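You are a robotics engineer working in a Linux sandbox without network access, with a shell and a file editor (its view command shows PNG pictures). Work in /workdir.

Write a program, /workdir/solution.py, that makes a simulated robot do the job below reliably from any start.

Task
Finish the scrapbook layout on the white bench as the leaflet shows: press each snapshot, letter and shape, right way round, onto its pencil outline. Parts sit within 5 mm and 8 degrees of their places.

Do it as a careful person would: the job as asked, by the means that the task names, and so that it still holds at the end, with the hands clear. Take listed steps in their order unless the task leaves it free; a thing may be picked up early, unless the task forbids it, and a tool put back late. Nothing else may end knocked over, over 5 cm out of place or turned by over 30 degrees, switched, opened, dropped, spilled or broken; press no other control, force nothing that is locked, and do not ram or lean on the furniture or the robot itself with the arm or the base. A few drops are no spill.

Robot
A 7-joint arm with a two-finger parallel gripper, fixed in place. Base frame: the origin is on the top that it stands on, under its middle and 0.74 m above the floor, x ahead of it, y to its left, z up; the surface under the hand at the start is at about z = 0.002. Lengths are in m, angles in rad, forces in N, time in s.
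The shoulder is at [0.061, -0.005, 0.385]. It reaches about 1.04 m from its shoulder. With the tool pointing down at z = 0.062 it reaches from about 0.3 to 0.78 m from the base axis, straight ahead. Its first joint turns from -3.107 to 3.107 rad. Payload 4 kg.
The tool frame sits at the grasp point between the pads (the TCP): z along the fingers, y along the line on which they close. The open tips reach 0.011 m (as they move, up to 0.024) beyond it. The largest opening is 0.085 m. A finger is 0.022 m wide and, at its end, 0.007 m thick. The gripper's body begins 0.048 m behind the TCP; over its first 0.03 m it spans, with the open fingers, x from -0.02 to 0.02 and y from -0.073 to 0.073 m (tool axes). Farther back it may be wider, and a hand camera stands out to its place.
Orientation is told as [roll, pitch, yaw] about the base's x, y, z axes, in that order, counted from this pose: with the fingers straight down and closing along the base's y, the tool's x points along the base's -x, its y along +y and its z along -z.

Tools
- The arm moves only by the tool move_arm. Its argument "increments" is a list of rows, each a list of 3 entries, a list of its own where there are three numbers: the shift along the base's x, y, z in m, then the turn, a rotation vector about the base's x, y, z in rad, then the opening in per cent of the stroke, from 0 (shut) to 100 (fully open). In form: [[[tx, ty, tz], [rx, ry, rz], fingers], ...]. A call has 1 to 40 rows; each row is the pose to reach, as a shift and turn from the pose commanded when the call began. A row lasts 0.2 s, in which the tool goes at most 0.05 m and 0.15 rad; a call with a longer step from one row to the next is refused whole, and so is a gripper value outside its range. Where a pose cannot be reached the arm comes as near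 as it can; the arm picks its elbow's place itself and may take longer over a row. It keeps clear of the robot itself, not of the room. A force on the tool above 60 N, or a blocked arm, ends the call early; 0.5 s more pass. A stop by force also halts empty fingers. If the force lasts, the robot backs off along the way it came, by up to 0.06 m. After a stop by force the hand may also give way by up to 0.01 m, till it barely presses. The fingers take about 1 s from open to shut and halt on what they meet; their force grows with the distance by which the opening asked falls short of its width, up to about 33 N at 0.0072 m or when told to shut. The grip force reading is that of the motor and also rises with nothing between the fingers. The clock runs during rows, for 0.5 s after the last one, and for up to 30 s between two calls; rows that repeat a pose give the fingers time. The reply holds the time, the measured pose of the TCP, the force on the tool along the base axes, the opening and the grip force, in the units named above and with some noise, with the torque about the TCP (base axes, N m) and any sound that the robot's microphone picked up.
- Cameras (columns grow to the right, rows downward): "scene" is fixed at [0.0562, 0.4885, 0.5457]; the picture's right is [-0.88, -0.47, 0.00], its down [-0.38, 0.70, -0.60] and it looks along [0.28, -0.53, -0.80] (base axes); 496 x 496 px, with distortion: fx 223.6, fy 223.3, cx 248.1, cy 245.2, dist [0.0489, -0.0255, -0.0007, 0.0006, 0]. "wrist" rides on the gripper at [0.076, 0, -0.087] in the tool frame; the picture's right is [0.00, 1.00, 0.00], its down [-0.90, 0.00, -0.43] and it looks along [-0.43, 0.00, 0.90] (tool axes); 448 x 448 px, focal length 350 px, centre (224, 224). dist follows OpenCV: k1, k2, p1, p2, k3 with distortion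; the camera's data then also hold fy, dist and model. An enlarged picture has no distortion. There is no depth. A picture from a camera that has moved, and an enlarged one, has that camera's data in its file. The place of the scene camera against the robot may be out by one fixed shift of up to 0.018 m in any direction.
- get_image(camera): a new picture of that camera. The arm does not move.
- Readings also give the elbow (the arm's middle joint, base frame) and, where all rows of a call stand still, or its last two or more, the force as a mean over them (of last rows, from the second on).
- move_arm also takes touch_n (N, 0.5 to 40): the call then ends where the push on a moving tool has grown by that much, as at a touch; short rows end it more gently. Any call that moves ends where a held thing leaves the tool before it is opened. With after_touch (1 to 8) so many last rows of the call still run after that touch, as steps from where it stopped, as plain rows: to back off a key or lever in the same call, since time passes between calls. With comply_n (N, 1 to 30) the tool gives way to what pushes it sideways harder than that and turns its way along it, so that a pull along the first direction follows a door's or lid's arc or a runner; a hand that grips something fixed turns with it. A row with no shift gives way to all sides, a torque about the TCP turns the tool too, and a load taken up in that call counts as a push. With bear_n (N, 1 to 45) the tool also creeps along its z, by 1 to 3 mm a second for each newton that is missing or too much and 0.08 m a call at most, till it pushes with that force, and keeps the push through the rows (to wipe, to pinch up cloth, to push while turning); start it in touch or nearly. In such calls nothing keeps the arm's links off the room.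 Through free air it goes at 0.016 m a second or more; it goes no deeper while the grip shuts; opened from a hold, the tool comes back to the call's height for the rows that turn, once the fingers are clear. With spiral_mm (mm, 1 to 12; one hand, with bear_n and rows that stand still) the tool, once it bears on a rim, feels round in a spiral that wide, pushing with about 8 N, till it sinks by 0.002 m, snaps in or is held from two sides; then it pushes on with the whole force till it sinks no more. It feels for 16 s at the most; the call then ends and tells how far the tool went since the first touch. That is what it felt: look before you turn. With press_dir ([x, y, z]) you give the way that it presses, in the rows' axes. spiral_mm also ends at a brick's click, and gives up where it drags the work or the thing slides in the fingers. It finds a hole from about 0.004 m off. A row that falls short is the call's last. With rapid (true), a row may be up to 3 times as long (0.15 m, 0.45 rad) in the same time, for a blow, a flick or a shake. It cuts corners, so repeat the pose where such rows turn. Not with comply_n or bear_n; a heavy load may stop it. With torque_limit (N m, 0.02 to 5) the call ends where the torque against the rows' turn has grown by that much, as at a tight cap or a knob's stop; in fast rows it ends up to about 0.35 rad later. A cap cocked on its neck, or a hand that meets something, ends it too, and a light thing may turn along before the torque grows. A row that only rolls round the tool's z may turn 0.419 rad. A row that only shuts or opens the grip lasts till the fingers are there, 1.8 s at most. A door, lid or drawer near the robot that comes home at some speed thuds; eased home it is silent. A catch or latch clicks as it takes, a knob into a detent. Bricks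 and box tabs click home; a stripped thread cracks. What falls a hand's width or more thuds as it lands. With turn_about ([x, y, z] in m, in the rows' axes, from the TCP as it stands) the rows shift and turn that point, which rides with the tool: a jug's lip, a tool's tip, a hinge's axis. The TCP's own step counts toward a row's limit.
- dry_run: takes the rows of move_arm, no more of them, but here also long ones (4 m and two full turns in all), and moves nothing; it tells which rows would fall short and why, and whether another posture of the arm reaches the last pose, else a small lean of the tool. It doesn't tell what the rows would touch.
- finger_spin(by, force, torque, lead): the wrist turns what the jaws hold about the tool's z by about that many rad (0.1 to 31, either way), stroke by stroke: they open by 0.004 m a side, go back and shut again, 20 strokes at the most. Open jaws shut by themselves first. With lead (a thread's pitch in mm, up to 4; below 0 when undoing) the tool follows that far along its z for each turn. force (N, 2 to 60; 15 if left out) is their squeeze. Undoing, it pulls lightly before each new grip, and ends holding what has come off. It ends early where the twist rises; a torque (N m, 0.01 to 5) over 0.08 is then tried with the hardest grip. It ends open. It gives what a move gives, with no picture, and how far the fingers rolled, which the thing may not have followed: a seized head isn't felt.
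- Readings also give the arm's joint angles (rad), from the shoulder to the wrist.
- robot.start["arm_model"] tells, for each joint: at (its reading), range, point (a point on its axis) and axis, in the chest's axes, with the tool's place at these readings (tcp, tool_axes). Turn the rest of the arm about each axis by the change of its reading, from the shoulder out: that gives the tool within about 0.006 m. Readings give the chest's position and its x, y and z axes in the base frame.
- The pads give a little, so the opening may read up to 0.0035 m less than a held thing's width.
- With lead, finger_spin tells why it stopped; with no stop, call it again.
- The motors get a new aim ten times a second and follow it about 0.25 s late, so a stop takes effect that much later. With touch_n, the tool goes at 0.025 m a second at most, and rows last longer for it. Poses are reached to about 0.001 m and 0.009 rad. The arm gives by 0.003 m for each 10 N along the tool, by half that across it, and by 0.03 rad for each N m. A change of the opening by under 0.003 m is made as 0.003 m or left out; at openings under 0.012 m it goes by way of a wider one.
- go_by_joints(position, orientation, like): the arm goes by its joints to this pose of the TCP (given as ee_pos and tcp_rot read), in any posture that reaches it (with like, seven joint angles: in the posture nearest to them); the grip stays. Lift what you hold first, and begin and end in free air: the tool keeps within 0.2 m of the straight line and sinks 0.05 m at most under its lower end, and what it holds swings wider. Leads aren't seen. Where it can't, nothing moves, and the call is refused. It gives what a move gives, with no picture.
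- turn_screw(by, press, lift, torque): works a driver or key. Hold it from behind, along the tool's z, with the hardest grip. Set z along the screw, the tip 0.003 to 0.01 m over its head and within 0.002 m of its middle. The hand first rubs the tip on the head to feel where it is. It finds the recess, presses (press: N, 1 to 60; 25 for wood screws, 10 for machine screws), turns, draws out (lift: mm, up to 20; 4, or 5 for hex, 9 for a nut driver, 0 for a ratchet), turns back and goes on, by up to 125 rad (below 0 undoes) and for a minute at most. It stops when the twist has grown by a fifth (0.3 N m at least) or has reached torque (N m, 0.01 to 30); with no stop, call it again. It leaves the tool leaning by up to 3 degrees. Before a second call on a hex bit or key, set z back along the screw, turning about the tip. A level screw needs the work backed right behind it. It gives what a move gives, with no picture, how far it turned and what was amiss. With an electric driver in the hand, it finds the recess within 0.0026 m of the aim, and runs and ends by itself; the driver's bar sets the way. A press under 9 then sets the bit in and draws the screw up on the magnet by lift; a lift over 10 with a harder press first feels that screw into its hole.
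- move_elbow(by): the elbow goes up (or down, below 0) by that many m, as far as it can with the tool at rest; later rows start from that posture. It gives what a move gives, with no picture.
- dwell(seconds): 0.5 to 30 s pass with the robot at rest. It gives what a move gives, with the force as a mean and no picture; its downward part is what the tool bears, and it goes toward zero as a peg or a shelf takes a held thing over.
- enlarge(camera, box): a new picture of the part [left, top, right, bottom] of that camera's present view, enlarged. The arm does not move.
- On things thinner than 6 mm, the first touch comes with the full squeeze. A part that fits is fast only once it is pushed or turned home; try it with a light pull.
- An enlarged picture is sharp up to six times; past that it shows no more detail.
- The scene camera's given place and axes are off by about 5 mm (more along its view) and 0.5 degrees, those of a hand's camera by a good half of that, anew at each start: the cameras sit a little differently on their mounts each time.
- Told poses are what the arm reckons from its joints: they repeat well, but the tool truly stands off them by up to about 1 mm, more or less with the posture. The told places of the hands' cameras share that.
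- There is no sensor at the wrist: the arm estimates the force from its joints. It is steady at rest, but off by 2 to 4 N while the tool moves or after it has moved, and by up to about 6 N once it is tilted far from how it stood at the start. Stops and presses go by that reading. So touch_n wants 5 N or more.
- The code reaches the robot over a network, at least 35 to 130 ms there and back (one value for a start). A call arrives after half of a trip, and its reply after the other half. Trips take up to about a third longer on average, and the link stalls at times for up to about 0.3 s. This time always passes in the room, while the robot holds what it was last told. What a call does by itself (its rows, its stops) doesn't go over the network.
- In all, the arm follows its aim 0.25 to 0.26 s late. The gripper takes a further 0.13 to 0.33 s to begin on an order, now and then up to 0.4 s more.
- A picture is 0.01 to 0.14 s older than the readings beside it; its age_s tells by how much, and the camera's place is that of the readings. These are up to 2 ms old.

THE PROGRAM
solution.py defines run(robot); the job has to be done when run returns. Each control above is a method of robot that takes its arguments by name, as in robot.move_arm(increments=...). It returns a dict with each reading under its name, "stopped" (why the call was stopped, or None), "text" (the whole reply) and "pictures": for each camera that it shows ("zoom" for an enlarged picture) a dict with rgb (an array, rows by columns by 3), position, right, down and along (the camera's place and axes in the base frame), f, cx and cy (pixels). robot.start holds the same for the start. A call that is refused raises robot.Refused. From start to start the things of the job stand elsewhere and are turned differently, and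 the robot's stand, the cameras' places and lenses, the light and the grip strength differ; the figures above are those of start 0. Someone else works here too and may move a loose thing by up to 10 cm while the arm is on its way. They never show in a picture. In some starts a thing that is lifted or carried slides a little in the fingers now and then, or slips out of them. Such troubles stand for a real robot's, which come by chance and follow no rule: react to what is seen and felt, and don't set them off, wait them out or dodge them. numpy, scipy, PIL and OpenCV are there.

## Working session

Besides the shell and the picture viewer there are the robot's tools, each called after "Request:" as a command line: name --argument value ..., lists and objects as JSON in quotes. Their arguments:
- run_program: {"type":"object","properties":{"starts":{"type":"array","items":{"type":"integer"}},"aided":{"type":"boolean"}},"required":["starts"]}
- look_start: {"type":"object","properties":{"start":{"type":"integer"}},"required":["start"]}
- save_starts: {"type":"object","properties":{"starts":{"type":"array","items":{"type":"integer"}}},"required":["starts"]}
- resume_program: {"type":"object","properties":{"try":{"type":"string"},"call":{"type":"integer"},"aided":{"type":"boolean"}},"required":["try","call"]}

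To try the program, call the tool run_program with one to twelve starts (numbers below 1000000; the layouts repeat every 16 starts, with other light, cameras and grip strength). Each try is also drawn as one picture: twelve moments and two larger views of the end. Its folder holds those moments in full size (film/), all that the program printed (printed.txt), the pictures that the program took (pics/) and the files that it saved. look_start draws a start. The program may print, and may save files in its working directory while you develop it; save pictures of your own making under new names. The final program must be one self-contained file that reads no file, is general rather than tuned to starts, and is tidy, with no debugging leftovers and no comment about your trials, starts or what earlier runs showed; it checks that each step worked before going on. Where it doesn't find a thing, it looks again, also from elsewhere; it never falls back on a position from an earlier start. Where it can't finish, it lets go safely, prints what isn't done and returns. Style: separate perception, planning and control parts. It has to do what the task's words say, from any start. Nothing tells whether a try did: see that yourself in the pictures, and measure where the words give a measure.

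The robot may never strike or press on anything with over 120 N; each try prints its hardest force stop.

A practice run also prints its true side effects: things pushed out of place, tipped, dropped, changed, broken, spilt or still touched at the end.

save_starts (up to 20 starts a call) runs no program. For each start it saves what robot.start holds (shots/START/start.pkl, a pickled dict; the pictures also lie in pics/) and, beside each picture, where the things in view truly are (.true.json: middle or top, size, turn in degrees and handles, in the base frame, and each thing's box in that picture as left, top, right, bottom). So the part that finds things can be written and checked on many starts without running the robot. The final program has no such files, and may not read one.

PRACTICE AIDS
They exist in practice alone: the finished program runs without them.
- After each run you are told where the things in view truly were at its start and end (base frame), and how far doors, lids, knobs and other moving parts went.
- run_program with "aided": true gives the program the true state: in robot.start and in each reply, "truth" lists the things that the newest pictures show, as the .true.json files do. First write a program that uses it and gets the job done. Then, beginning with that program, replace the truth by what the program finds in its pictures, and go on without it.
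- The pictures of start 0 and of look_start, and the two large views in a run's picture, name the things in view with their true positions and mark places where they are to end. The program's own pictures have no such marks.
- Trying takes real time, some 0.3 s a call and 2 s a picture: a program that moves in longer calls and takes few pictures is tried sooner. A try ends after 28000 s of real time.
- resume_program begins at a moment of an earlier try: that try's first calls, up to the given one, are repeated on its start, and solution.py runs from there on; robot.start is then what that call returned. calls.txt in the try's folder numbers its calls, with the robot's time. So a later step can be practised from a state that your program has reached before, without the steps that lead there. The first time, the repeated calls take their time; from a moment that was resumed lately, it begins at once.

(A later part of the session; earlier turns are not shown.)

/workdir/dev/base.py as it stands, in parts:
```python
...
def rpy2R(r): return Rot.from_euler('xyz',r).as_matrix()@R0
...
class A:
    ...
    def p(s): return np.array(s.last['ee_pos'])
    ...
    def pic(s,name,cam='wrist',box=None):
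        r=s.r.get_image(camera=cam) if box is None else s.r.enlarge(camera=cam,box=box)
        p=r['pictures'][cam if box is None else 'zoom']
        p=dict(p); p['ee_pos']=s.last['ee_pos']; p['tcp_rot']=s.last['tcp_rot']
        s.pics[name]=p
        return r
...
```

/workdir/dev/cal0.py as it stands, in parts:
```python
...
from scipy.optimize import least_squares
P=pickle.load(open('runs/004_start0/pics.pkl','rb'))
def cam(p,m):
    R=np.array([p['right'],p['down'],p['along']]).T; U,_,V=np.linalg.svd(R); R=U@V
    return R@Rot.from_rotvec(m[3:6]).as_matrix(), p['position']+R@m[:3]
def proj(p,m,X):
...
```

View /workdir/v/a.png

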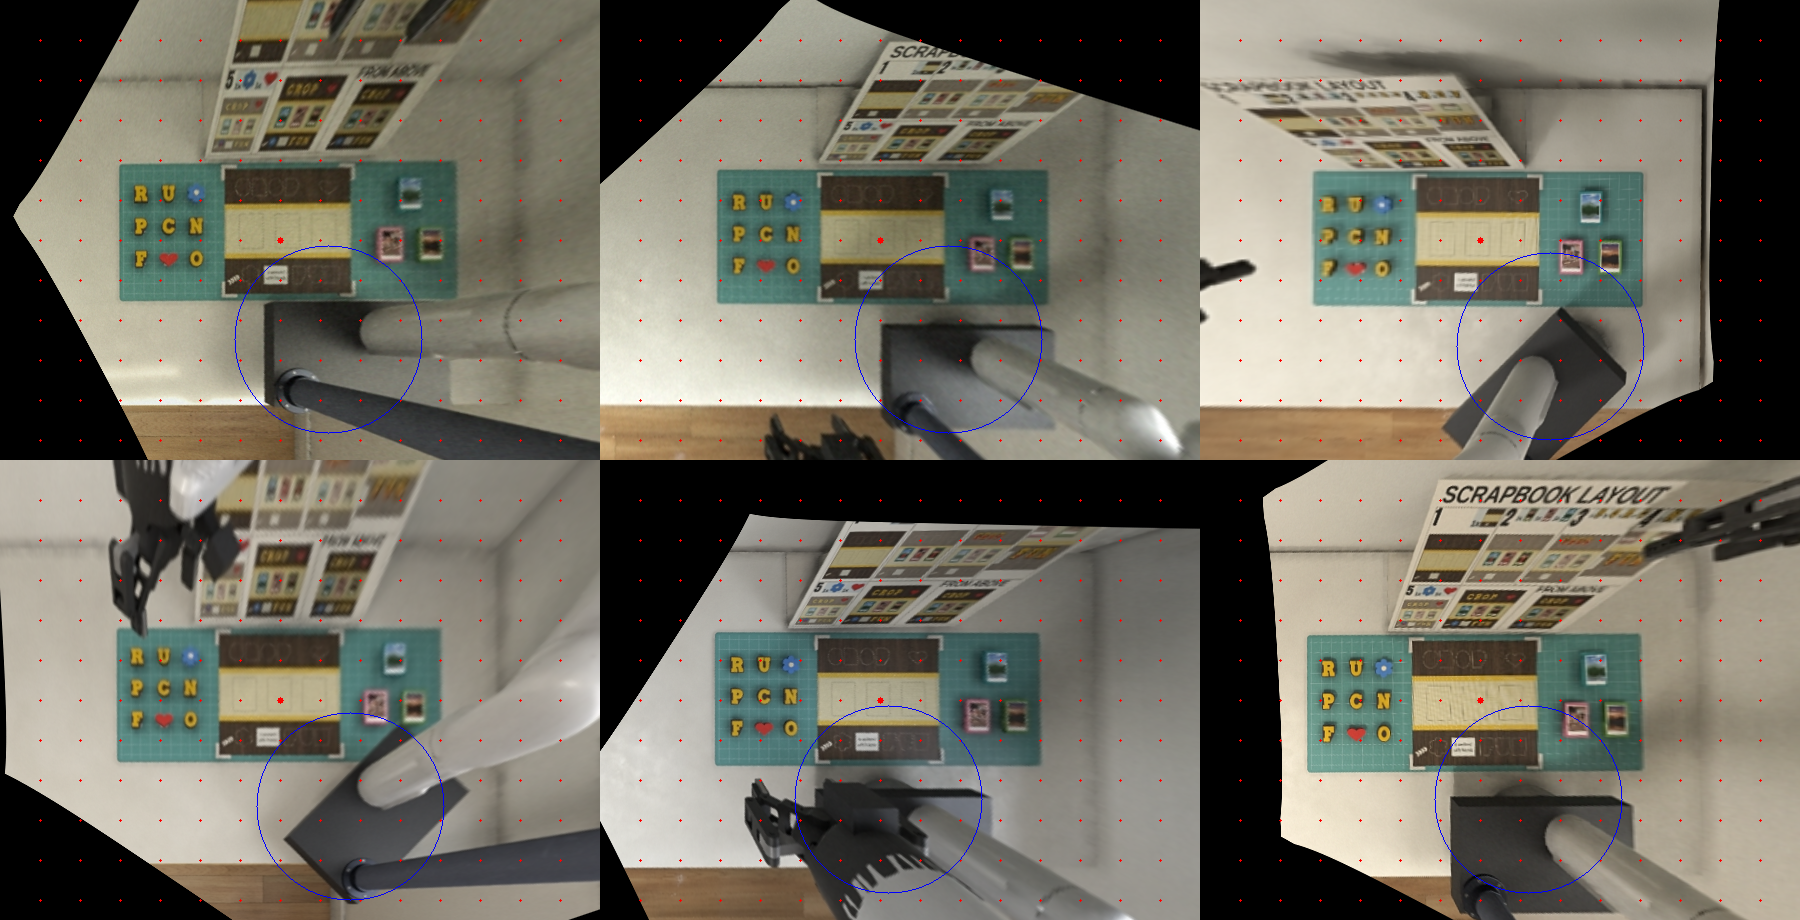

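```bash
cd /workdir && mkdir -p src && cat > src/a_shapes.py <<'EOF'
"""Finish the scrapbook layout: lay and press each part onto its pencil outline.

The file has five parts: what the things look like, perception, planning, control, and the job.
Lengths are in m and angles in rad, except where a drawing is given in mm.

A flat thing's pose is [x, y, z, yaw]: the middle of its face, and the direction of its u axis
(to the right as one reads it; v is up).  The hand's pose is [x, y, z, yaw, lean]: the TCP, a turn
about the vertical, and a lean about the closing axis that raises the camera's side.
"""
import itertools
from collections import namedtuple
from dataclasses import dataclass, field

import cv2
import numpy as np
from scipy.ndimage import gaussian_filter1d, map_coordinates
from scipy.optimize import least_squares
from scipy.spatial.transform import Rotation

MM = 0.001
TURN = 2 * np.pi


class Setback(Exception):
    """A step did not work; the message says what was seen or felt."""


def wrapped(angle, period=TURN):
    return (angle + period / 2) % period - period / 2


def turned(points, angle):
    c, s = np.cos(angle), np.sin(angle)
    return np.asarray(points, float) @ np.array([[c, s], [-s, c]])


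def to_base(pose, points):
    """Points (u, v) on a flat thing, as (x, y, z) in the base frame."""
    xy = turned(points, pose[3]) + pose[:2]
    return np.concatenate([xy, np.full(xy.shape[:-1] + (1,), pose[2])], axis=-1)


def to_local(pose, points):
    """Points in the base frame, as (u, v) on a flat thing."""
    return turned(np.asarray(points)[..., :2] - pose[:2], -pose[3])


def raised(pose, height):
    result = np.array(pose, float)
    result[2] += height
    return result


# ======================================================================================
# What the things look like
# ======================================================================================

def polygon(text):
    return MM * np.array([point.split(",") for point in text.split()], float)


def box(left, bottom, right, top):
    return MM * np.array([[left, bottom], [right, bottom], [right, top], [left, top]], float)


def oval(width, height):
    angles = np.linspace(0, TURN, 40, endpoint=False)
    return MM / 2 * np.column_stack([width * np.cos(angles), height * np.sin(angles)])


def petals(radius):
    """Six round petals of this radius (mm), one of them pointing up."""
    angles = np.linspace(0, TURN, 96, endpoint=False)
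    aside = wrapped(angles - TURN / 4, TURN / 6)
    reach = 14.5 * np.cos(aside) + np.sqrt(radius ** 2 - (14.5 * np.sin(aside)) ** 2)
    return MM * reach[:, None] * np.column_stack([np.cos(angles), np.sin(angles)])


def mirrored(right_half):
    return np.vstack([right_half, right_half[-2:0:-1] * [-1, 1]])


def hull(points, margin):
    """The convex hull of the points, grown by a margin (mm)."""
    cloud = (points[:, None] + oval(2 * margin, 2 * margin)).reshape(-1, 2) / MM
    ring = cv2.approxPolyDP(cv2.convexHull(cloud.astype(np.float32)), 0.1, True)
    return MM * ring[:, 0].astype(float)


def border_points(rings, spacing):
    """Points along the borders of an area (its outer ring, then its holes), and normals out of it."""
    points, normals = [], []
    for index, ring in enumerate(rings):
        anticlockwise = cv2.contourArea((ring / MM).astype(np.float32), oriented=True) > 0
        sign = 1 if anticlockwise == (index == 0) else -1
        for start, side in zip(ring, np.roll(ring, -1, axis=0) - ring):
            length = np.linalg.norm(side)
            count = max(1, round(length / spacing))
            points += [start + side * (k + 0.5) / count for k in range(count)]
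            normals += [sign * np.array([side[1], -side[0]]) / length] * count
    return np.array(points), np.array(normals)


# A tint turns a colour picture into a grey one in which the wanted colour is bright.
def tint(red, green, blue):
    return lambda rgb: rgb @ np.array([red, green, blue], np.float32)


def whiteness(rgb):
    return rgb.min(axis=-1)


YELLOW, RED, BLUE, GREEN = tint(0.5, 0.5, -1), tint(1, -1, 0), tint(-1, 0, 1), tint(0, 1, -1)
LIGHT, DARK = tint(0.5, 0.4, 0.1), tint(-0.5, -0.4, -0.1)

# Within `region`, the area `bright` stands out in the tint.  Both are lists of rings.
Patch = namedtuple("Patch", "tint bright region")
# Places where the tint drops along the normal or, for a drawn line, peaks.
Edges = namedtuple("Edges", "tint points normals is_line")
# The fingers close through `centre`, along the direction `angle`, on this width.
Grip = namedtuple("Grip", "angle centre width penalty")


@dataclass(eq=False)
class Figure:
    """A flat thing as the cameras see it."""
    name: str
    patches: list
    edges: list
    symmetry: int = 1

    @property
    def radius(self):
        return max(np.linalg.norm(ring, axis=1).max() for p in self.patches for ring in p.region)


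@dataclass(eq=False)
class Part(Figure):
    place: np.ndarray = None      # the middle of its pencil outline on the sheet
    outline: np.ndarray = None    # that outline, about its middle
    rim: np.ndarray = None        # the part's own footprint
    thickness: float = 0.006
    grips: list = field(default_factory=list)


def edges_of(colour, rings, spacing=1.2 * MM, is_line=False):
    return Edges(colour, *border_points(rings, spacing), is_line)


def grip(degrees, u, v, width, penalty=0.0):
    return Grip(np.radians(degrees), MM * np.array([u, v]), MM * width, penalty)


def snapshot(name, colour, u):
    """A photo with a white border, wide at the bottom, in a coloured frame."""
    frame, border, photo = box(-28, -41, 28, 41), box(-23, -35, 23, 35), box(-21.5, -26.2, 21.5, 33.5)
    patches = [Patch(colour, [frame, border], [frame, photo]), Patch(whiteness, [border, photo], [frame])]
    return Part(f"{name} snapshot", patches, [edges_of(whiteness, [border], 2 * MM)],
                place=MM * np.array([u, 0]), outline=box(-29, -42, 29, 42), rim=frame,
                grips=[grip(0, 0, 0, 56), grip(0, 0, 18, 56, 0.5), grip(0, 0, -18, 56, 0.5)])


def letter(name, place, grip_u, grip_v, *glyph, symmetry=1):
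    """A yellow glyph on a dark foam base.  Taken by its top and bottom, it fits between neighbours."""
    base = hull(glyph[0], 2)
    width = np.ptp(base[:, 0]) / MM
    return Part(f"letter {name}", [Patch(YELLOW, list(glyph), [base])], [edges_of(YELLOW, glyph)], symmetry,
                place=MM * np.array(place), outline=hull(glyph[0], 3), rim=base, thickness=0.007,
                grips=[grip(90, grip_u, 0, 40), grip(0, 0, grip_v, width, 1.0)])


def shape(name, colour, place, rings, outline, grips, symmetry=1):
    return Part(name, [Patch(colour, rings, [hull(rings[0], 3)])], [edges_of(colour, rings[:1])], symmetry,
                place=MM * np.array(place), outline=outline, rim=rings[0], grips=grips)


SNAPSHOTS = [snapshot("green", GREEN, 88), snapshot("pink", RED, 0), snapshot("teal", BLUE, -88)]

TITLE = [
    letter("P", (11.4, 106.7), -5, 6,
           polygon("-13.4,18 -13.4,9.2 -10.4,9.2 -10.4,-9.2 -13.4,-9.2 -13.4,-18 1.5,-18 1.5,-9.2 -1.1,-9.2 "
                   "-1.1,-5.9 5.7,-5.1 8.1,-4.1 10.6,-2.1 12.1,0.2 13.3,4.1 13.5,7.8 12.7,11.1 9.7,15.1 "
                   "5,17.6 2.3,18"),
           polygon("-1.1,9.1 1.6,9 3.3,7.9 3.8,5.5 2.9,3.9 0.8,3.1 -1.1,3.1")),
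    letter("O", (-28.3, 106.7), 0, 0, oval(29, 36), oval(11.8, 17.2), symmetry=2),
    letter("R", (-68.3, 106.7), -4, -5,
           polygon("-14.4,18 -14.4,9.2 -11.5,9.2 -11.5,-9.2 -14.4,-9.2 -14.4,-18 0.1,-18 0.1,-9.2 -2.4,-9.2 "
                   "-2.4,-4.8 0.5,-5.1 1.8,-6.5 3.7,-18 14.4,-18 14.4,-8.8 11.7,-8.8 10.6,-3.8 9.4,-1.5 "
                   "12.2,2.6 12.9,6.1 12.4,10.7 10.6,14.2 8.1,16.4 4.3,17.9"),
           polygon("-2.4,9.1 0.8,9.1 2.5,8.5 3.4,7.2 3.1,5.1 1,4 -2.4,4")),
    letter("C", (-108.3, 106.7), 0.5, -1,
           polygon("-0.4,18 -3.5,17.3 -6.3,16 -10.8,11.9 -12.4,9.2 -13.8,5.5 -14.5,-1.4 -12.9,-8 -11.1,-11.5 "
                   "-9.3,-13.7 -6.6,-15.8 -4,-17.1 -1.2,-17.8 1.7,-18 6.3,-16.8 9.9,-14.4 13,-10.4 14.4,-6.1 "
                   "6.2,-3.5 4.8,-6.2 2.8,-8 0,-8.5 -1.7,-8 -3.9,-5.9 -5.2,-3 -5.6,0.6 -4.9,4 -2.8,7.2 "
                   "-1.4,8.2 0.6,8.6 3.5,7.8 6,4.9 13.4,4.9 13.4,14.8 8.5,14.8 4.8,17.3")),
]

SUBTITLE = [
    letter("N", (108.3, -106.7), 0, 10,
           polygon("-14.4,18 -14.4,9.2 -12.2,9.2 -12.2,-9.2 -14.4,-9.2 -14.4,-18 -2.2,-18 -2.2,-9.2 -4.4,-9.2 "
                   "-4.4,-0.4 4.7,-18 12.3,-18 12.3,9.2 14.4,9.2 14.4,18 2.2,18 2.2,9.2 4.4,9.2 4.4,0.4 -4.7,18")),
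    letter("U", (68.3, -106.7), 0, 12,
           polygon("-14.4,18 -14.4,9.2 -11.9,9.2 -11.8,-5.3 -11,-8.9 -9.6,-12.1 -6.7,-15.6 -3.2,-17.5 0.7,-18 "
                   "5.5,-16.6 9.4,-13 11.6,-7.7 12.2,-3.7 12.2,9.2 14.4,9.2 14.4,18 0.9,18 0.9,9.2 3.8,9.2 "
                   "3.9,-3.5 3,-7.2 1.8,-8.1 -0.4,-8.3 -2.4,-7.1 -3.4,-3.8 -3.4,9.2 -0.9,9.2 -0.9,18")),
    letter("F", (28.4, -106.7), -4, 9,
           polygon("-12.4,18 -12.4,8.5 -9.5,8.5 -9.5,-9.2 -12.4,-9.2 -12.4,-18 2.4,-18 2.4,-9.2 -0.6,-9.2 "
                   "-0.6,-4.9 5.4,-4.9 5.4,4 12.4,4 12.4,18"),
           box(-0.6, 4.5, 3.6, 8.4)),
]

SHAPES = [
    shape("flower", BLUE, (-89.6, -106.7), [petals(7.5), oval(12, 12)], petals(8.2),
          [grip(degrees, 0, 0, 40) for degrees in (0, 60, 120)], symmetry=6),
    shape("heart", RED, (99.4, 104.3),
          [mirrored(polygon("0,-15.3 2.3,-12.8 4.1,-11.2 13.6,-4.4 17.8,-0.7 19.6,1.2 21.3,4.1 21.9,7.1 21.3,9.9 "
                            "20,12 16.7,14.1 13.6,15.1 10.1,15.3 6.7,14.7 4.2,13.7 1.7,12 0,10.2"))],
          mirrored(polygon("0,-16.1 2.4,-13.9 6.3,-10.5 14.2,-4.9 17.6,-2 19.9,0.4 21.7,3.2 22.7,7 22.1,9.9 "
                           "20.2,12.8 17.5,14.6 13.9,15.8 9.6,15.9 6,15.3 3.4,14 0,11.5")),
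          [grip(0, 0, 7, 44), grip(90, 0, 0, 30.6, 0.6)]),
]

STEPS = [SNAPSHOTS, TITLE, SUBTITLE, SHAPES]    # steps 2 to 5 of the leaflet; step 1 is the sheet
PARTS = [part for step in STEPS for part in step]


def layout_sheet():
    """Dark paper with a light band across it and a white card, on a teal mat."""
    paper, band, card = box(-152.4, -152.4, 152.4, 152.4), box(-152.4, -66, 152.4, 66), box(-56.6, -129, -0.6, -85)
    with_mat = box(-180, -152.4, 180, 152.4)
    patches = [Patch(LIGHT, [band, card], [with_mat]), Patch(RED, [paper], [with_mat])]
    edges = [edges_of(LIGHT, [band], 6 * MM), edges_of(LIGHT, [card], 3 * MM)]
    edges += [edges_of(DARK if part in SNAPSHOTS else LIGHT, [part.outline + part.place], 4 * MM, is_line=True)
              for part in PARTS]
    return Figure("layout sheet", patches, edges)


SHEET = layout_sheet()
EOF
cat > src/b_perception.py <<'EOF'


# ======================================================================================
# Perception
# ======================================================================================

Sighting = namedtuple("Sighting", "pose likeness edge_share")
Trace = namedtuple("Trace", "view points normals pixels tried")


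class View:
    """A picture with its camera.  `mount` corrects the camera's told place: a shift and a turn."""

    def __init__(self, picture, mount=np.zeros(6)):
        self.rgb = picture["rgb"].astype(np.float32)
        self.told_axes = Rotation.from_matrix(
            np.column_stack([picture["right"], picture["down"], picture["along"]])).as_matrix()
        self.told_position = np.array(picture["position"], float)
        self.focal = np.array([picture["f"], picture.get("fy", picture["f"])])
        self.middle = np.array([picture["cx"], picture["cy"]]) - 0.5
        self.radial = picture.get("dist", (0, 0))[:2]
        self.set_mount(mount)

    def set_mount(self, mount):
        self.position = self.told_position + self.told_axes @ mount[:3]
        self.axes = self.told_axes @ Rotation.from_rotvec(mount[3:]).as_matrix()

    def project(self, points):
        """The pixels (column, row) of points; those far out of view land off the picture."""
        local = (points - self.position) @ self.axes
        plane = local[..., :2] / np.maximum(local[..., 2:], MM)
        square = np.minimum((plane ** 2).sum(axis=-1, keepdims=True), 2.5)
        plane = plane * (1 + self.radial[0] * square + self.radial[1] * square ** 2)
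        return np.clip(plane * self.focal + self.middle, -1e4, 1e4)

    def ground(self, pixels, height):
        """Where the rays of pixels meet a level plane (for pictures without distortion)."""
        rays = np.column_stack([(pixels - self.middle) / self.focal, np.ones(len(pixels))]) @ self.axes.T
        return self.position + rays * (height - self.position[2]) / rays[:, 2:]

    def holds(self, pixels):
        return ((pixels >= 1) & (pixels <= np.array(self.rgb.shape[1::-1]) - 2)).all(axis=-1)

    def pixel_size(self, point):
        return np.linalg.norm(point[:3] - self.position) / self.focal[0]

    def from_above(self, pose, half, cell):
        """The plane round a pose as if seen from straight above, and which cells the picture covers."""
        ticks = cell * np.arange(-round(half / cell), round(half / cell) + 1)
        pixels = self.project(to_base(pose, np.dstack(np.meshgrid(ticks, ticks)))).astype(np.float32)
        smooth = cv2.GaussianBlur(self.rgb, (0, 0), max(0.4, 0.4 * cell / self.pixel_size(pose)))
        return cv2.remap(smooth, pixels, None, cv2.INTER_LINEAR, borderMode=cv2.BORDER_REPLICATE), self.holds(pixels)


def stencil(rings, angle, half, cell):
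    """An area, turned by an angle, drawn on the grid of `View.from_above`."""
    fine, size = 4, 2 * round(half / cell) + 1
    canvas = np.zeros((fine * size, fine * size), np.uint8)
    rings = [np.round(16 * (fine * (turned(ring, angle) / cell + size / 2) - 0.5)).astype(np.int32) for ring in rings]
    cv2.fillPoly(canvas, rings, 255, shift=4)
    return cv2.resize(canvas, (size, size), interpolation=cv2.INTER_AREA).astype(np.float32) / 255


def correlation(grey, patch, angle, half, cell):
    """How well a patch matches a tinted plan at each cell.  Faint matches count for less."""
    weight = stencil(patch.region, angle, half, cell)
    weight /= weight.sum()
    pattern = cv2.GaussianBlur(stencil(patch.bright, angle, half, cell), (0, 0), 0.7)
    pattern -= (weight * pattern).sum()
    pattern /= np.sqrt((weight * pattern ** 2).sum())
    spread = cv2.filter2D(grey * grey, -1, weight) - cv2.filter2D(grey, -1, weight) ** 2
    return cv2.filter2D(grey, -1, weight * pattern) / np.sqrt(np.maximum(spread, 0) + 8.0 ** 2)


def search(view, figure, centre, span, cell, count=3):
    """The likeliest poses of a figure within `span` of a point, as (score, pose), the best first."""
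    radius = figure.radius
    frame = np.append(centre[:3], 0.0)
    plan, covered = view.from_above(frame, span + radius, cell)
    greys = [patch.tint(plan) for patch in figure.patches]
    period = TURN / figure.symmetry
    steps = 2 * int(np.ceil(period * radius / (5 * max(cell, MM))))
    best, best_angle = np.full(covered.shape, -1.0), np.zeros(covered.shape)
    for angle in period * np.arange(steps) / steps:
        score = np.mean([correlation(grey, patch, angle, radius, cell)
                         for grey, patch in zip(greys, figure.patches)], axis=0)
        best_angle[score > best] = angle
        best = np.maximum(best, score)
    rows, columns = cell * (np.indices(best.shape) - len(best) // 2)
    best[~covered | (np.maximum(abs(rows), abs(columns)) > span)] = -1
    found = []
    for _ in range(count):
        peak = np.unravel_index(best.argmax(), best.shape)
        found.append((best[peak], frame + [columns[peak], rows[peak], 0, best_angle[peak]]))
        best[np.hypot(rows - rows[peak], columns - columns[peak]) < radius / 2] = -1
    return found


def likeness(view, figure, pose, cell):
    """How well the picture matches a figure at just this pose; 1 is perfect."""
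    plan, _ = view.from_above(pose, figure.radius, cell)
    middle = len(plan) // 2
    return np.mean([correlation(patch.tint(plan), patch, 0.0, figure.radius, cell)[middle, middle]
                    for patch in figure.patches])


def trace(view, edges, pose, reach, hidden=None):
    """Look across each edge of a model, within `reach`, for where the picture has it."""
    blur = max(view.pixel_size(pose), reach / 8)
    step = blur / 2
    offsets = step * np.arange(-np.ceil(reach / step) - 4, np.ceil(reach / step) + 5)
    pixels = view.project(to_base(pose, edges.points[:, None] + offsets[:, None] * edges.normals[:, None]))
    tried = view.holds(pixels).all(axis=1)
    if hidden is not None:
        tried &= ~hidden(to_base(pose, edges.points))
    grey = cv2.GaussianBlur(edges.tint(view.rgb), (0, 0), 0.7)
    profiles = map_coordinates(grey, [pixels[..., 1], pixels[..., 0]], order=1, mode="nearest")
    response = -gaussian_filter1d(profiles, 2.0, axis=1, order=2 if edges.is_line else 1, mode="nearest")
    index = (response * (1 - 0.5 * (offsets / reach) ** 2) * (abs(offsets) <= reach))[:, 1:-1].argmax(axis=1) + 1
    before, peak, after = (response[np.arange(len(index)), index + k] for k in (-1, 0, 1))
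    found = tried & (peak >= np.maximum(before, after) * 0.97) & (peak > max(0.3, 0.2 * np.percentile(peak, 75)))
    shift = offsets[index] + step * np.clip((after - before) / (2 * (2 * peak - before - after) + 1e-6), -1, 1)
    seen = view.project(to_base(pose, edges.points + shift[:, None] * edges.normals))
    return Trace(view, edges.points[found], edges.normals[found], seen[found], tried.sum())


def misfit(traces, pose):
    """How far each traced edge lies from the model's, along its normal."""
    return np.concatenate([((to_local(pose, t.view.ground(t.pixels, pose[2])) - t.points) * t.normals).sum(axis=1)
                           for t in traces])


def edge_share(traces, pose, tolerance):
    return (abs(misfit(traces, pose)) < tolerance).sum() / max(1, sum(t.tried for t in traces))


def fit(view, figure, pose, reaches, hidden=None, height_doubt=0.01):
    """Refine a pose until the figure's edges lie on the picture's; also the share of them that do."""
    height = pose[2]
    for reach in reaches:
        traces = [trace(view, edges, pose, reach, hidden) for edges in figure.edges]
        if sum(len(t.points) for t in traces) < 12:
            return pose, 0.0
        pose = least_squares(lambda p: np.append(misfit(traces, p) / (reach / 5), (p[2] - height) / height_doubt),
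                             pose, loss="cauchy", x_scale=[MM, MM, MM, 0.02]).x
    return pose, edge_share(traces, pose, max(0.5 * MM, view.pixel_size(pose)))


def measure_part(view, part, guess, span, hidden=None):
    """The part's exact pose near a guess in a close picture, or None if it is not there.

    Of poses that look the same, the one nearest to the guess is given.
    """
    _, rough = search(view, part, guess, span, MM, count=1)[0]
    sightings = []
    for flip in (0, np.pi) if part.symmetry == 1 else (0,):
        pose, share = fit(view, part, rough + [0, 0, 0, flip], (3 * MM, 1.5 * MM, 0.8 * MM), hidden)
        sightings.append(Sighting(pose, likeness(view, part, pose, 0.5 * MM), share))
    best = max(sightings, key=lambda s: s.likeness)
    if best.likeness < 0.6 or best.edge_share < 0.7:
        return None
    best.pose[3] = guess[3] + wrapped(best.pose[3] - guess[3], TURN / part.symmetry)
    return best.pose


def measure_sheet(view, guess, span):
    """The sheet's pose near a guess, or None if its pencil outlines are not to be seen there."""
    _, rough = search(view, SHEET, guess, span, 4 * MM, count=1)[0]
    fits = [fit(view, SHEET, rough + [0, 0, 0, flip], (10 * MM, 4 * MM, 2 * MM)) for flip in (0, np.pi)]
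    pose, share = max(fits, key=lambda result: result[1])
    return pose if share > 0.55 else None


def calibrate(views, sheet):
    """The sheet's pose and the hand camera's true mount, from pictures taken from several sides.

    Each picture may also be turned a little, since the arm knows its own pose only so well.
    """
    traces = []
    for view in views:
        own, _ = fit(view, SHEET, sheet, (10 * MM, 4 * MM, 2 * MM))
        traces += [trace(view, edges, own, 1.5 * MM) for edges in SHEET.edges]
    doubt = np.concatenate([[4 * MM] * 3, [0.01] * 3, [0.003] * 3 * len(views)])
    weight = 1 / (0.3 * MM)

    def residuals(values):
        for view, turn in zip(views, values[10:].reshape(-1, 3)):
            view.set_mount(values[4:10] + np.append(np.zeros(3), turn))
        errors = np.tanh(weight * misfit(traces, values[:4]) / 3) * 3
        return np.append(errors / 5, values[4:] / doubt)

    def coarse(values):
        for view in views:
            view.set_mount(values[4:])
        return np.append(misfit(traces, values[:4]) / MM, values[4:] / doubt[:6])

    values = least_squares(coarse, np.append(sheet, np.zeros(6)), loss="soft_l1", x_scale=MM).x
    values = least_squares(residuals, np.append(values, np.zeros(3 * len(views))), x_scale=MM).x
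    residuals(values)
    return values[:4], values[4:10], edge_share(traces, values[:4], MM)
EOF
cat > dev/t1.py <<'EOF'
import pickle,json,time,sys
exec(open('src/a_shapes.py').read()+open('src/b_perception.py').read())
np.set_printoptions(precision=4,suppress=True,linewidth=200)
for s in range(16):
    d=pickle.load(open(f'shots/{s}/start.pkl','rb')); p=d['scene'] if 'scene' in d else d['pictures']['scene']
    T={t['name']:t for c in ['scene','wrist'] for t in json.load(open(f'shots/{s}/pics/000_{c}.true.json'))['things']}
    c=T['foam sticker c']; a=np.radians(c['yaw']); o=np.array(c['centre'][:2])-turned([-0.291,0.008],a)
    t=time.time(); r=search(View(p),SHEET,np.array([0.3,0,0.004]),0.55,0.008,2)
    print(s,round(r[0][0],2),round(r[1][0],2),r[0][1][:2]-o,np.degrees(wrapped(r[0][1][3]-a)).round(1),round(time.time()-t,1))
P=pickle.load(open('runs/004_start0/pics.pkl','rb'))
V=[View(P[f'S{i}']) for i in range(4)]
for v in V:
    t=time.time(); sh=measure_sheet(v,np.array([0.32,0.13,0.004]),0.05); print(sh,fit(v,SHEET,sh,(2*MM,))[1],time.time()-t)
t=time.time(); sh,m,q=calibrate(V,sh); print(sh,m,q,time.time()-t)
S=np.array([0.31,0.12,0.004,-np.pi/2])
Q=dict(C=(-291,8),R=(-357,86),O=(-225,-70),P=(-357,8),F=(-357,-70),U=(-291,86),N=(-225,8),heart=(-291,-73),flower=(-225,86),teal=(282,80),pink=(235,-40),green=(330,-40))
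key=lambda p:p.name.replace('letter ','').replace(' snapshot','')
for part in PARTS:
    k=key(part); g=np.append(raised(to_base(S,MM*np.array(Q[k])),0.010),S[3])
    for i in (0,1):
        v=View(P[f"{'P' if part in SNAPSHOTS else 'L'}{i}_{k.lower()}"],m)
        t=time.time(); p=measure_part(v,part,g,0.012); t=time.time()-t
        w=View(P[f"{'P' if part in SNAPSHOTS else 'L'}{i}"],m); t2=time.time(); r=search(w,part,g,0.2,1.5*MM,2); t2=time.time()-t2
        print(k,None if p is None else ((p-g)*[1e3,1e3,1e3,57.3]).round(1),round(likeness(v,part,p,.5*MM),2),round(fit(v,part,p,(.8*MM,))[1],2),round(t,2),'wide',[(round(s,2),round(np.linalg.norm((x-g)[:2])*1e3)) for s,x in r],round(t2,1))
EOF
python3 dev/t1.py
```

```text
0 0.87 0.38 [ 0.022 -0.016] 0.0 0.8
1 0.84 0.32 [ 0.006 -0.002] 0.0 0.9
2 0.88 0.42 [ 0.014 -0.01 ] 0.0 0.8
3 0.88 0.42 [0.0054 0.0001] -2.4 0.8
4 0.87 0.34 [0.022 0.   ] 0.0 0.8
5 0.89 0.38 [-0.01   0.016] 0.0 0.8
6 0.9 0.38 [-0.002 -0.008] 0.0 0.8
7 0.87 0.42 [ 0.0054 -0.0079] -2.4 0.8
8 0.88 0.39 [ 0.006 -0.016] 0.0 0.8
9 0.87 0.34 [0.006 0.012] 0.0 0.8
10 0.88 0.39 [-0.002 -0.018] 0.0 0.8
11 0.87 0.41 [-0.01   0.024] 0.0 0.8
12 0.86 0.35 [0.006 0.014] 0.0 0.8
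13 0.87 0.38 [ 0.006 -0.016] 0.0 0.8
14 0.87 0.34 [ 0.006 -0.008] 0.0 0.8
15 0.88 0.35 [ 0.006 -0.016] 0.0 0.8
[0.3095 0.1165 0.0004 4.7139] 0.9595238095238096 2.0056259632110596
[0.3086 0.1174 0.0005 4.7128] 0.9642857142857143 1.9876344203948975
[0.308  0.1198 0.0007 4.7111] 0.9297619047619048 1.9692602157592773
[0.3108 0.1179 0.0001 4.714 ] 0.9523809523809523 1.9829604625701904
[0.3091 0.118  0.0018 4.7089] [-0.0002 -0.0003 -0.0015 -0.0002  0.0037  0.0045] 0.8848214285714285 0.6772422790527344
green [-0.5 -1.5  0.9 -0.1] 0.88 1.0 1.42 wide [(np.float64(0.84), 2), (np.float64(0.48), 171)] 4.5
green [-0.4 -1.2  0.3 -0. ] 0.92 1.0 1.43 wide [(np.float64(0.88), 2), (np.float64(0.48), 173)] 4.4
pink [-0.5 -1.8  0.6 -0.1] 0.87 1.0 1.4 wide [(np.float64(0.83), 2), (np.float64(0.53), 236)] 4.4
pink [-0.3 -1.3 -0.  -0. ] 0.89 1.0 1.34 wide [(np.float64(0.87), 2), (np.float64(0.48), 223)] 4.3
teal [-0.7 -1.9  1.  -0.1] 0.87 1.0 1.29 wide [(np.float64(0.81), 2), (np.float64(0.5), 190)] 4.2
teal [-0.7 -1.7  0.7 -0. ] 0.85 1.0 1.3 wide [(np.float64(0.8), 2), (np.float64(0.48), 62)] 4.4
P [-0.4 -2.4  1.3 -0.1] 0.99 1.0 0.19 wide [(np.float64(0.93), 2), (np.float64(0.87), 78)] 0.7
P [-0.1 -1.3  1.1 -0.1] 0.99 1.0 0.19 wide [(np.float64(0.95), 2), (np.float64(0.87), 78)] 0.7
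O [-0.1 -1.8  1.9  0. ] 0.99 1.0 0.07 wide [(np.float64(0.93), 2), (np.float64(0.77), 100)] 0.3
O [ 0.3 -0.5  1.8  0.1] 0.99 1.0 0.07 wide [(np.float64(0.96), 2), (np.float64(0.79), 101)] 0.3
R [-0.8 -2.7  1.8  0. ] 0.99 1.0 0.19 wide [(np.float64(0.93), 2), (np.float64(0.77), 155)] 0.6
R [-0.5 -1.3  1.3 -0. ] 0.99 1.0 0.18 wide [(np.float64(0.93), 2), (np.float64(0.78), 155)] 0.7
C [-0.5 -2.2  2.3 -0.1] 0.99 1.0 0.16 wide [(np.float64(0.95), 2), (np.float64(0.78), 104)] 0.6
C [-0.2 -0.9  2.  -0.1] 0.99 1.0 0.15 wide [(np.float64(0.97), 2), (np.float64(0.79), 103)] 0.6
N [-0.5 -1.9  1.5  0. ] 0.99 1.0 0.19 wide [(np.float64(0.89), 3), (np.float64(0.78), 152)] 0.6
N [-0.2 -0.7  1.3  0.1] 0.99 1.0 0.19 wide [(np.float64(0.91), 2), (np.float64(0.77), 153)] 0.6
U [-1.1 -2.2  2.7 -0.1] 0.99 1.0 0.2 wide [(np.float64(0.92), 3), (np.float64(0.72), 63)] 0.6
U [-0.8 -1.   2.1 -0. ] 0.99 1.0 0.2 wide [(np.float64(0.95), 2), (np.float64(0.72), 64)] 0.6
F [-0.1 -2.3  1.  -0.2] 0.99 1.0 0.17 wide [(np.float64(0.94), 2), (np.float64(0.84), 77)] 0.6
F [ 0.3 -1.2  1.2 -0.2] 0.99 1.0 0.17 wide [(np.float64(0.97), 2), (np.float64(0.81), 76)] 0.6
flower [-0.6 -2.2  1.4 -0.1] 0.86 0.99 0.05 wide [(np.float64(0.81), 3), (np.float64(0.43), 230)] 0.1
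flower [-0.2 -1.   0.9 -0. ] 0.87 1.0 0.05 wide [(np.float64(0.85), 2), (np.float64(0.41), 52)] 0.1
heart [ 0.2 -2.1  2.  -0.1] 0.97 1.0 0.2 wide [(np.float64(0.97), 2), (np.float64(0.74), 103)] 0.7
heart [ 0.5 -0.9  2.1 -0.1] 0.97 1.0 0.21 wide [(np.float64(0.96), 2), (np.float64(0.74), 65)] 0.7
```

```bash
cd /workdir && cat > dev/t2.py <<'EOF'
import pickle,json,time,sys
exec(open('src/a_shapes.py').read()+open('src/b_perception.py').read())
np.set_printoptions(precision=1,suppress=True,linewidth=200)
P=pickle.load(open('runs/004_start0/pics.pkl','rb'))
P.update(pickle.load(open('runs/005_start0/pics.pkl','rb')))
S=np.array([0.31,0.12,0.004,-np.pi/2])
for n in ['S0','S1','S2','S3','T100','T50','T0','sticker n0','sticker o3','g5','o5','n5']:
    v=View(P[n]); m=np.zeros(6)
    for reach in (5*MM,2*MM,1*MM):
        tr=[trace(v,e,S,reach) for e in SHEET.edges]
        def f(m): v.set_mount(m); return misfit(tr,S)/(reach/5)
        s=least_squares(f,m,loss='cauchy',x_scale=MM); m=s.x; f(m)
    print(n,len(s.fun),'cam frame',m*1e3,'base',v.told_axes@m[:3]*1e3,v.told_axes@m[3:]*1e3,'med',np.median(abs(s.fun))*0.2,P[n]['tcp_rot'])
EOF
python3 dev/t2.py
```

```text
S0 702 cam frame [ 1.6  0.5 -3.6  1.4  4.6  2. ] base [0.5 1.6 3.6] [ 5.  -0.1 -1.4] med 0.14828611418454818 [0.0, 0.3, -0.298]
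S1 703 cam frame [ 1.1 -2.  -4.  -2.   0.8  0.5] base [1.1 3.2 3.1] [-2.  -1.  -0.2] med 0.14632479352933256 [0.004, 0.101, -1.574]
S2 704 cam frame [-3.6  0.2 -3.8  0.4  8.8  1.8] base [1.8 3.6 3.4] [-8.4 -0.4  3.1] med 0.14199259107216872 [-0.002, -0.101, -3.142]
S3 679 cam frame [-1.7  1.9 -3.6 -0.3  6.4  1.7] base [1.7 1.9 3.6] [ 0.3  6.4 -1.7] med 0.15051457118078934 [-0.002, 0.444, 1.574]
T100 192 cam frame [-2.4 -0.7 -3.6 -4.7  6.9  2.3] base [2.2 2.4 3. ] [-7.3  4.7  0.9] med 0.09861119327829114 [-0.002, -0.002, 3.141]
T50 212 cam frame [-2.8 -0.8 -3.7 -3.7 10.3  3.7] base [2.4 2.8 3. ] [-10.8   3.7   1. ] med 0.08415981685272121 [-0.001, 0.002, 3.138]
T0 171 cam frame [-2.6 -0.4 -3.8 -2.7  9.5  3.5] base [2.  2.6 3.2] [-10.1   2.7   0.9] med 0.06661766717236395 [-0.002, 0.002, 3.142]
sticker n0 333 cam frame [-1.9  1.5 -3.3  1.6  6.1  1.5] base [2. 2. 3.] [-1.7  5.8 -2.4] med 0.08471299232085117 [0.004, 0.597, 1.573]
sticker o3 202 cam frame [-0.8  0.8 -3.6 -3.3  2.1  2.3] base [ 0.8 -0.8  3.6] [ 3.3  2.9 -1.2] med 0.09717930039599908 [0.002, -0.002, 1.576]
g5 265 cam frame [-1.5 -0.  -4.3 -0.4  3.2  0.7] base [1.8 1.5 3.8] [-3.1  0.4  0.7] med 0.09893250169654144 [0.002, 0.007, -3.137]
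o5 239 cam frame [-0.4  0.8 -3.6 -1.9 -0.4  1.6] base [ 0.4 -0.8  3.6] [ 1.9  0.3 -1.6] med 0.0983333785386925 [-0.002, -0.002, 1.567]
n5 65 cam frame [ -44.2  -19.     5.1 -105.2  230.7  -20.3] base [ 44.2 -19.6  -2.3] [104.8 231.1 -18.5] med 0.25777960392653343 [0.009, 0.607, 1.578]
```

```bash
cd /workdir && python3 - <<'EOF'
import pickle,numpy as np,sys
sys.path.insert(0,'dev')
from base import *
np.set_printoptions(precision=1,suppress=True,linewidth=200)
P=pickle.load(open('runs/004_start0/pics.pkl','rb'))
P.update(pickle.load(open('runs/005_start0/pics.pkl','rb')))
def show(n,p,ee,rot):
    R=rpy2R(rot); d=R.T@(p['position']-ee); A=R.T@np.array([p['right'],p['down'],p['along']]).T
    A0=np.array([[0,1,0],[-0.9013,0,-0.4332],[-0.4332,0,0.9013]]).T
    w=Rot.from_matrix(A@A0.T).as_rotvec()
    print(n,np.round(rot,2)[1:],'tool',d*1e3,'base',R@(d-[0.076,0,-0.087])*1e3,'rot tool',w*1e3,'base',R@w*1e3)
for n in ['S0','S0_1','S1','S2','S3','L0','L1','P0','P1','T100','T50','T0','sticker n0','sticker o3','g5','o5','n5']:
    p=P[n]; show(n,p,p['ee_pos'],p['tcp_rot'])
for s in range(8):
    d=pickle.load(open(f'shots/{s}/start.pkl','rb')); show(s,d['pictures']['wrist'],d['ee_pos'],d['tcp_rot'])
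EOF
```

```text
S0 [ 0.3 -0.3] tool [ 76.1  -1.4 -86.5] base [-0.7 -1.3 -0.5] rot tool [1.3 3.3 0.4] base [-0.4  3.6 -0. ]
S0_1 [ 0.3 -0.3] tool [ 76.1  -1.2 -86.4] base [-0.6 -1.1 -0.6] rot tool [ 2.1  3.1 -0.3] base [-0.9  3.5  0.9]
S1 [ 0.1 -1.6] tool [ 75.   -0.5 -86.5] base [-0.5 -0.9 -0.6] rot tool [-0.8  2.1 -0.2] base [ 2.  -0.9  0.1]
S2 [-0.1 -3.1] tool [ 76.    1.  -86.3] base [-0.1 -1.  -0.7] rot tool [-2.   2.9 -1.3] base [-1.9 -2.9  1.5]
S3 [0.4 1.6] tool [ 77.4   0.3 -85.5] base [-0.3 -1.9 -0.7] rot tool [-0.5  3.4 -0.9] base [-3.4  0.8  0.5]
L0 [0.4 1.6] tool [ 77.6   0.3 -85.8] base [-0.3 -1.9 -0.4] rot tool [ 1.   3.9 -0.4] base [-3.9 -0.7  0.8]
L1 [ 0.4 -1.6] tool [ 75.2  -0.5 -87. ] base [-0.5 -0.7 -0.3] rot tool [-0.5  0.9 -1.1] base [ 0.9 -0.9  0.7]
P0 [ 0.  -3.1] tool [ 76.    0.7 -86.4] base [-0.  -0.7 -0.7] rot tool [-3.3  2.9 -0.6] base [-3.3 -2.9  0.6]
P1 [-0.   1.6] tool [ 77.3   0.6 -86.4] base [-0.6 -1.3 -0.6] rot tool [ 1.3  6.3 -1. ] base [-6.3 -1.3  1. ]
T100 [-0.   3.1] tool [ 75.8   1.6 -86.6] base [-0.2 -1.6 -0.4] rot tool [-2.3  3.7 -0.1] base [-2.3 -3.7  0.1]
T50 [0.  3.1] tool [ 75.4   1.4 -86.6] base [-0.6 -1.4 -0.5] rot tool [-1.1  4.1 -0.4] base [-1.1 -4.1  0.4]
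T0 [0.  3.1] tool [ 75.8   1.3 -86.6] base [-0.2 -1.3 -0.5] rot tool [-2.6  3.6  0.6] base [-2.6 -3.6 -0.6]
sticker n0 [0.6 1.6] tool [ 77.4   0.4 -85.5] base [-0.4 -2.1 -0.5] rot tool [-0.3  3.1 -0.4] base [-3.1  0.5  0.2]
sticker o3 [-0.   1.6] tool [ 77.1   0.8 -86.6] base [-0.8 -1.1 -0.4] rot tool [ 1.8  6.8 -0.2] base [-6.8 -1.8  0.2]
g5 [ 0.  -3.1] tool [ 75.9   0.9 -86.3] base [-0.1 -0.9 -0.7] rot tool [-1.3  3.7 -1.3] base [-1.3 -3.7  1.3]
o5 [-0.   1.6] tool [ 77.4   0.5 -86.4] base [-0.5 -1.4 -0.6] rot tool [-0.1  4.9 -0.2] base [-4.9  0.1  0.2]
n5 [0.6 1.6] tool [ 77.2   0.7 -85.6] base [-0.7 -1.8 -0.5] rot tool [-0.4  5.2  0.9] base [-5.3 -0.2 -0.9]
0 [-0.  0.] tool [ 76.3  -1.4 -86.4] base [-0.3 -1.4 -0.6] rot tool [ 2.1  4.  -0.8] base [-2.2  4.   0.8]
1 [ 0. -0.] tool [ 75.8  -1.1 -86.3] base [ 0.2 -1.1 -0.7] rot tool [ 0.5  3.4 -0.6] base [-0.5  3.4  0.6]
2 [0. 0.] tool [ 76.5  -0.9 -86.1] base [-0.5 -0.9 -0.9] rot tool [-1.1  1.2 -0.3] base [1.1 1.2 0.3]
3 [0. 0.] tool [ 76.4  -0.9 -86.2] base [-0.4 -0.9 -0.8] rot tool [-0.1  0.6 -0.1] base [0.1 0.6 0.1]
4 [0. 0.] tool [ 77.3  -1.4 -86.3] base [-1.3 -1.4 -0.7] rot tool [ 1.3  4.7 -0.4] base [-1.3  4.7  0.4]
5 [0. 0.] tool [ 74.8   0.3 -86.1] base [ 1.2  0.3 -0.9] rot tool [-1.6  1.1  0.5] base [ 1.6  1.1 -0.5]
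6 [-0.  0.] tool [ 77.4   0.6 -86.5] base [-1.4  0.6 -0.5] rot tool [-0.5  3.3  0.8] base [ 0.5  3.3 -0.8]
7 [-0. -0.] tool [ 77.8  -0.3 -86.4] base [-1.8 -0.3 -0.6] rot tool [-0.1  4.4 -0.5] base [0.1 4.4 0.5]
```

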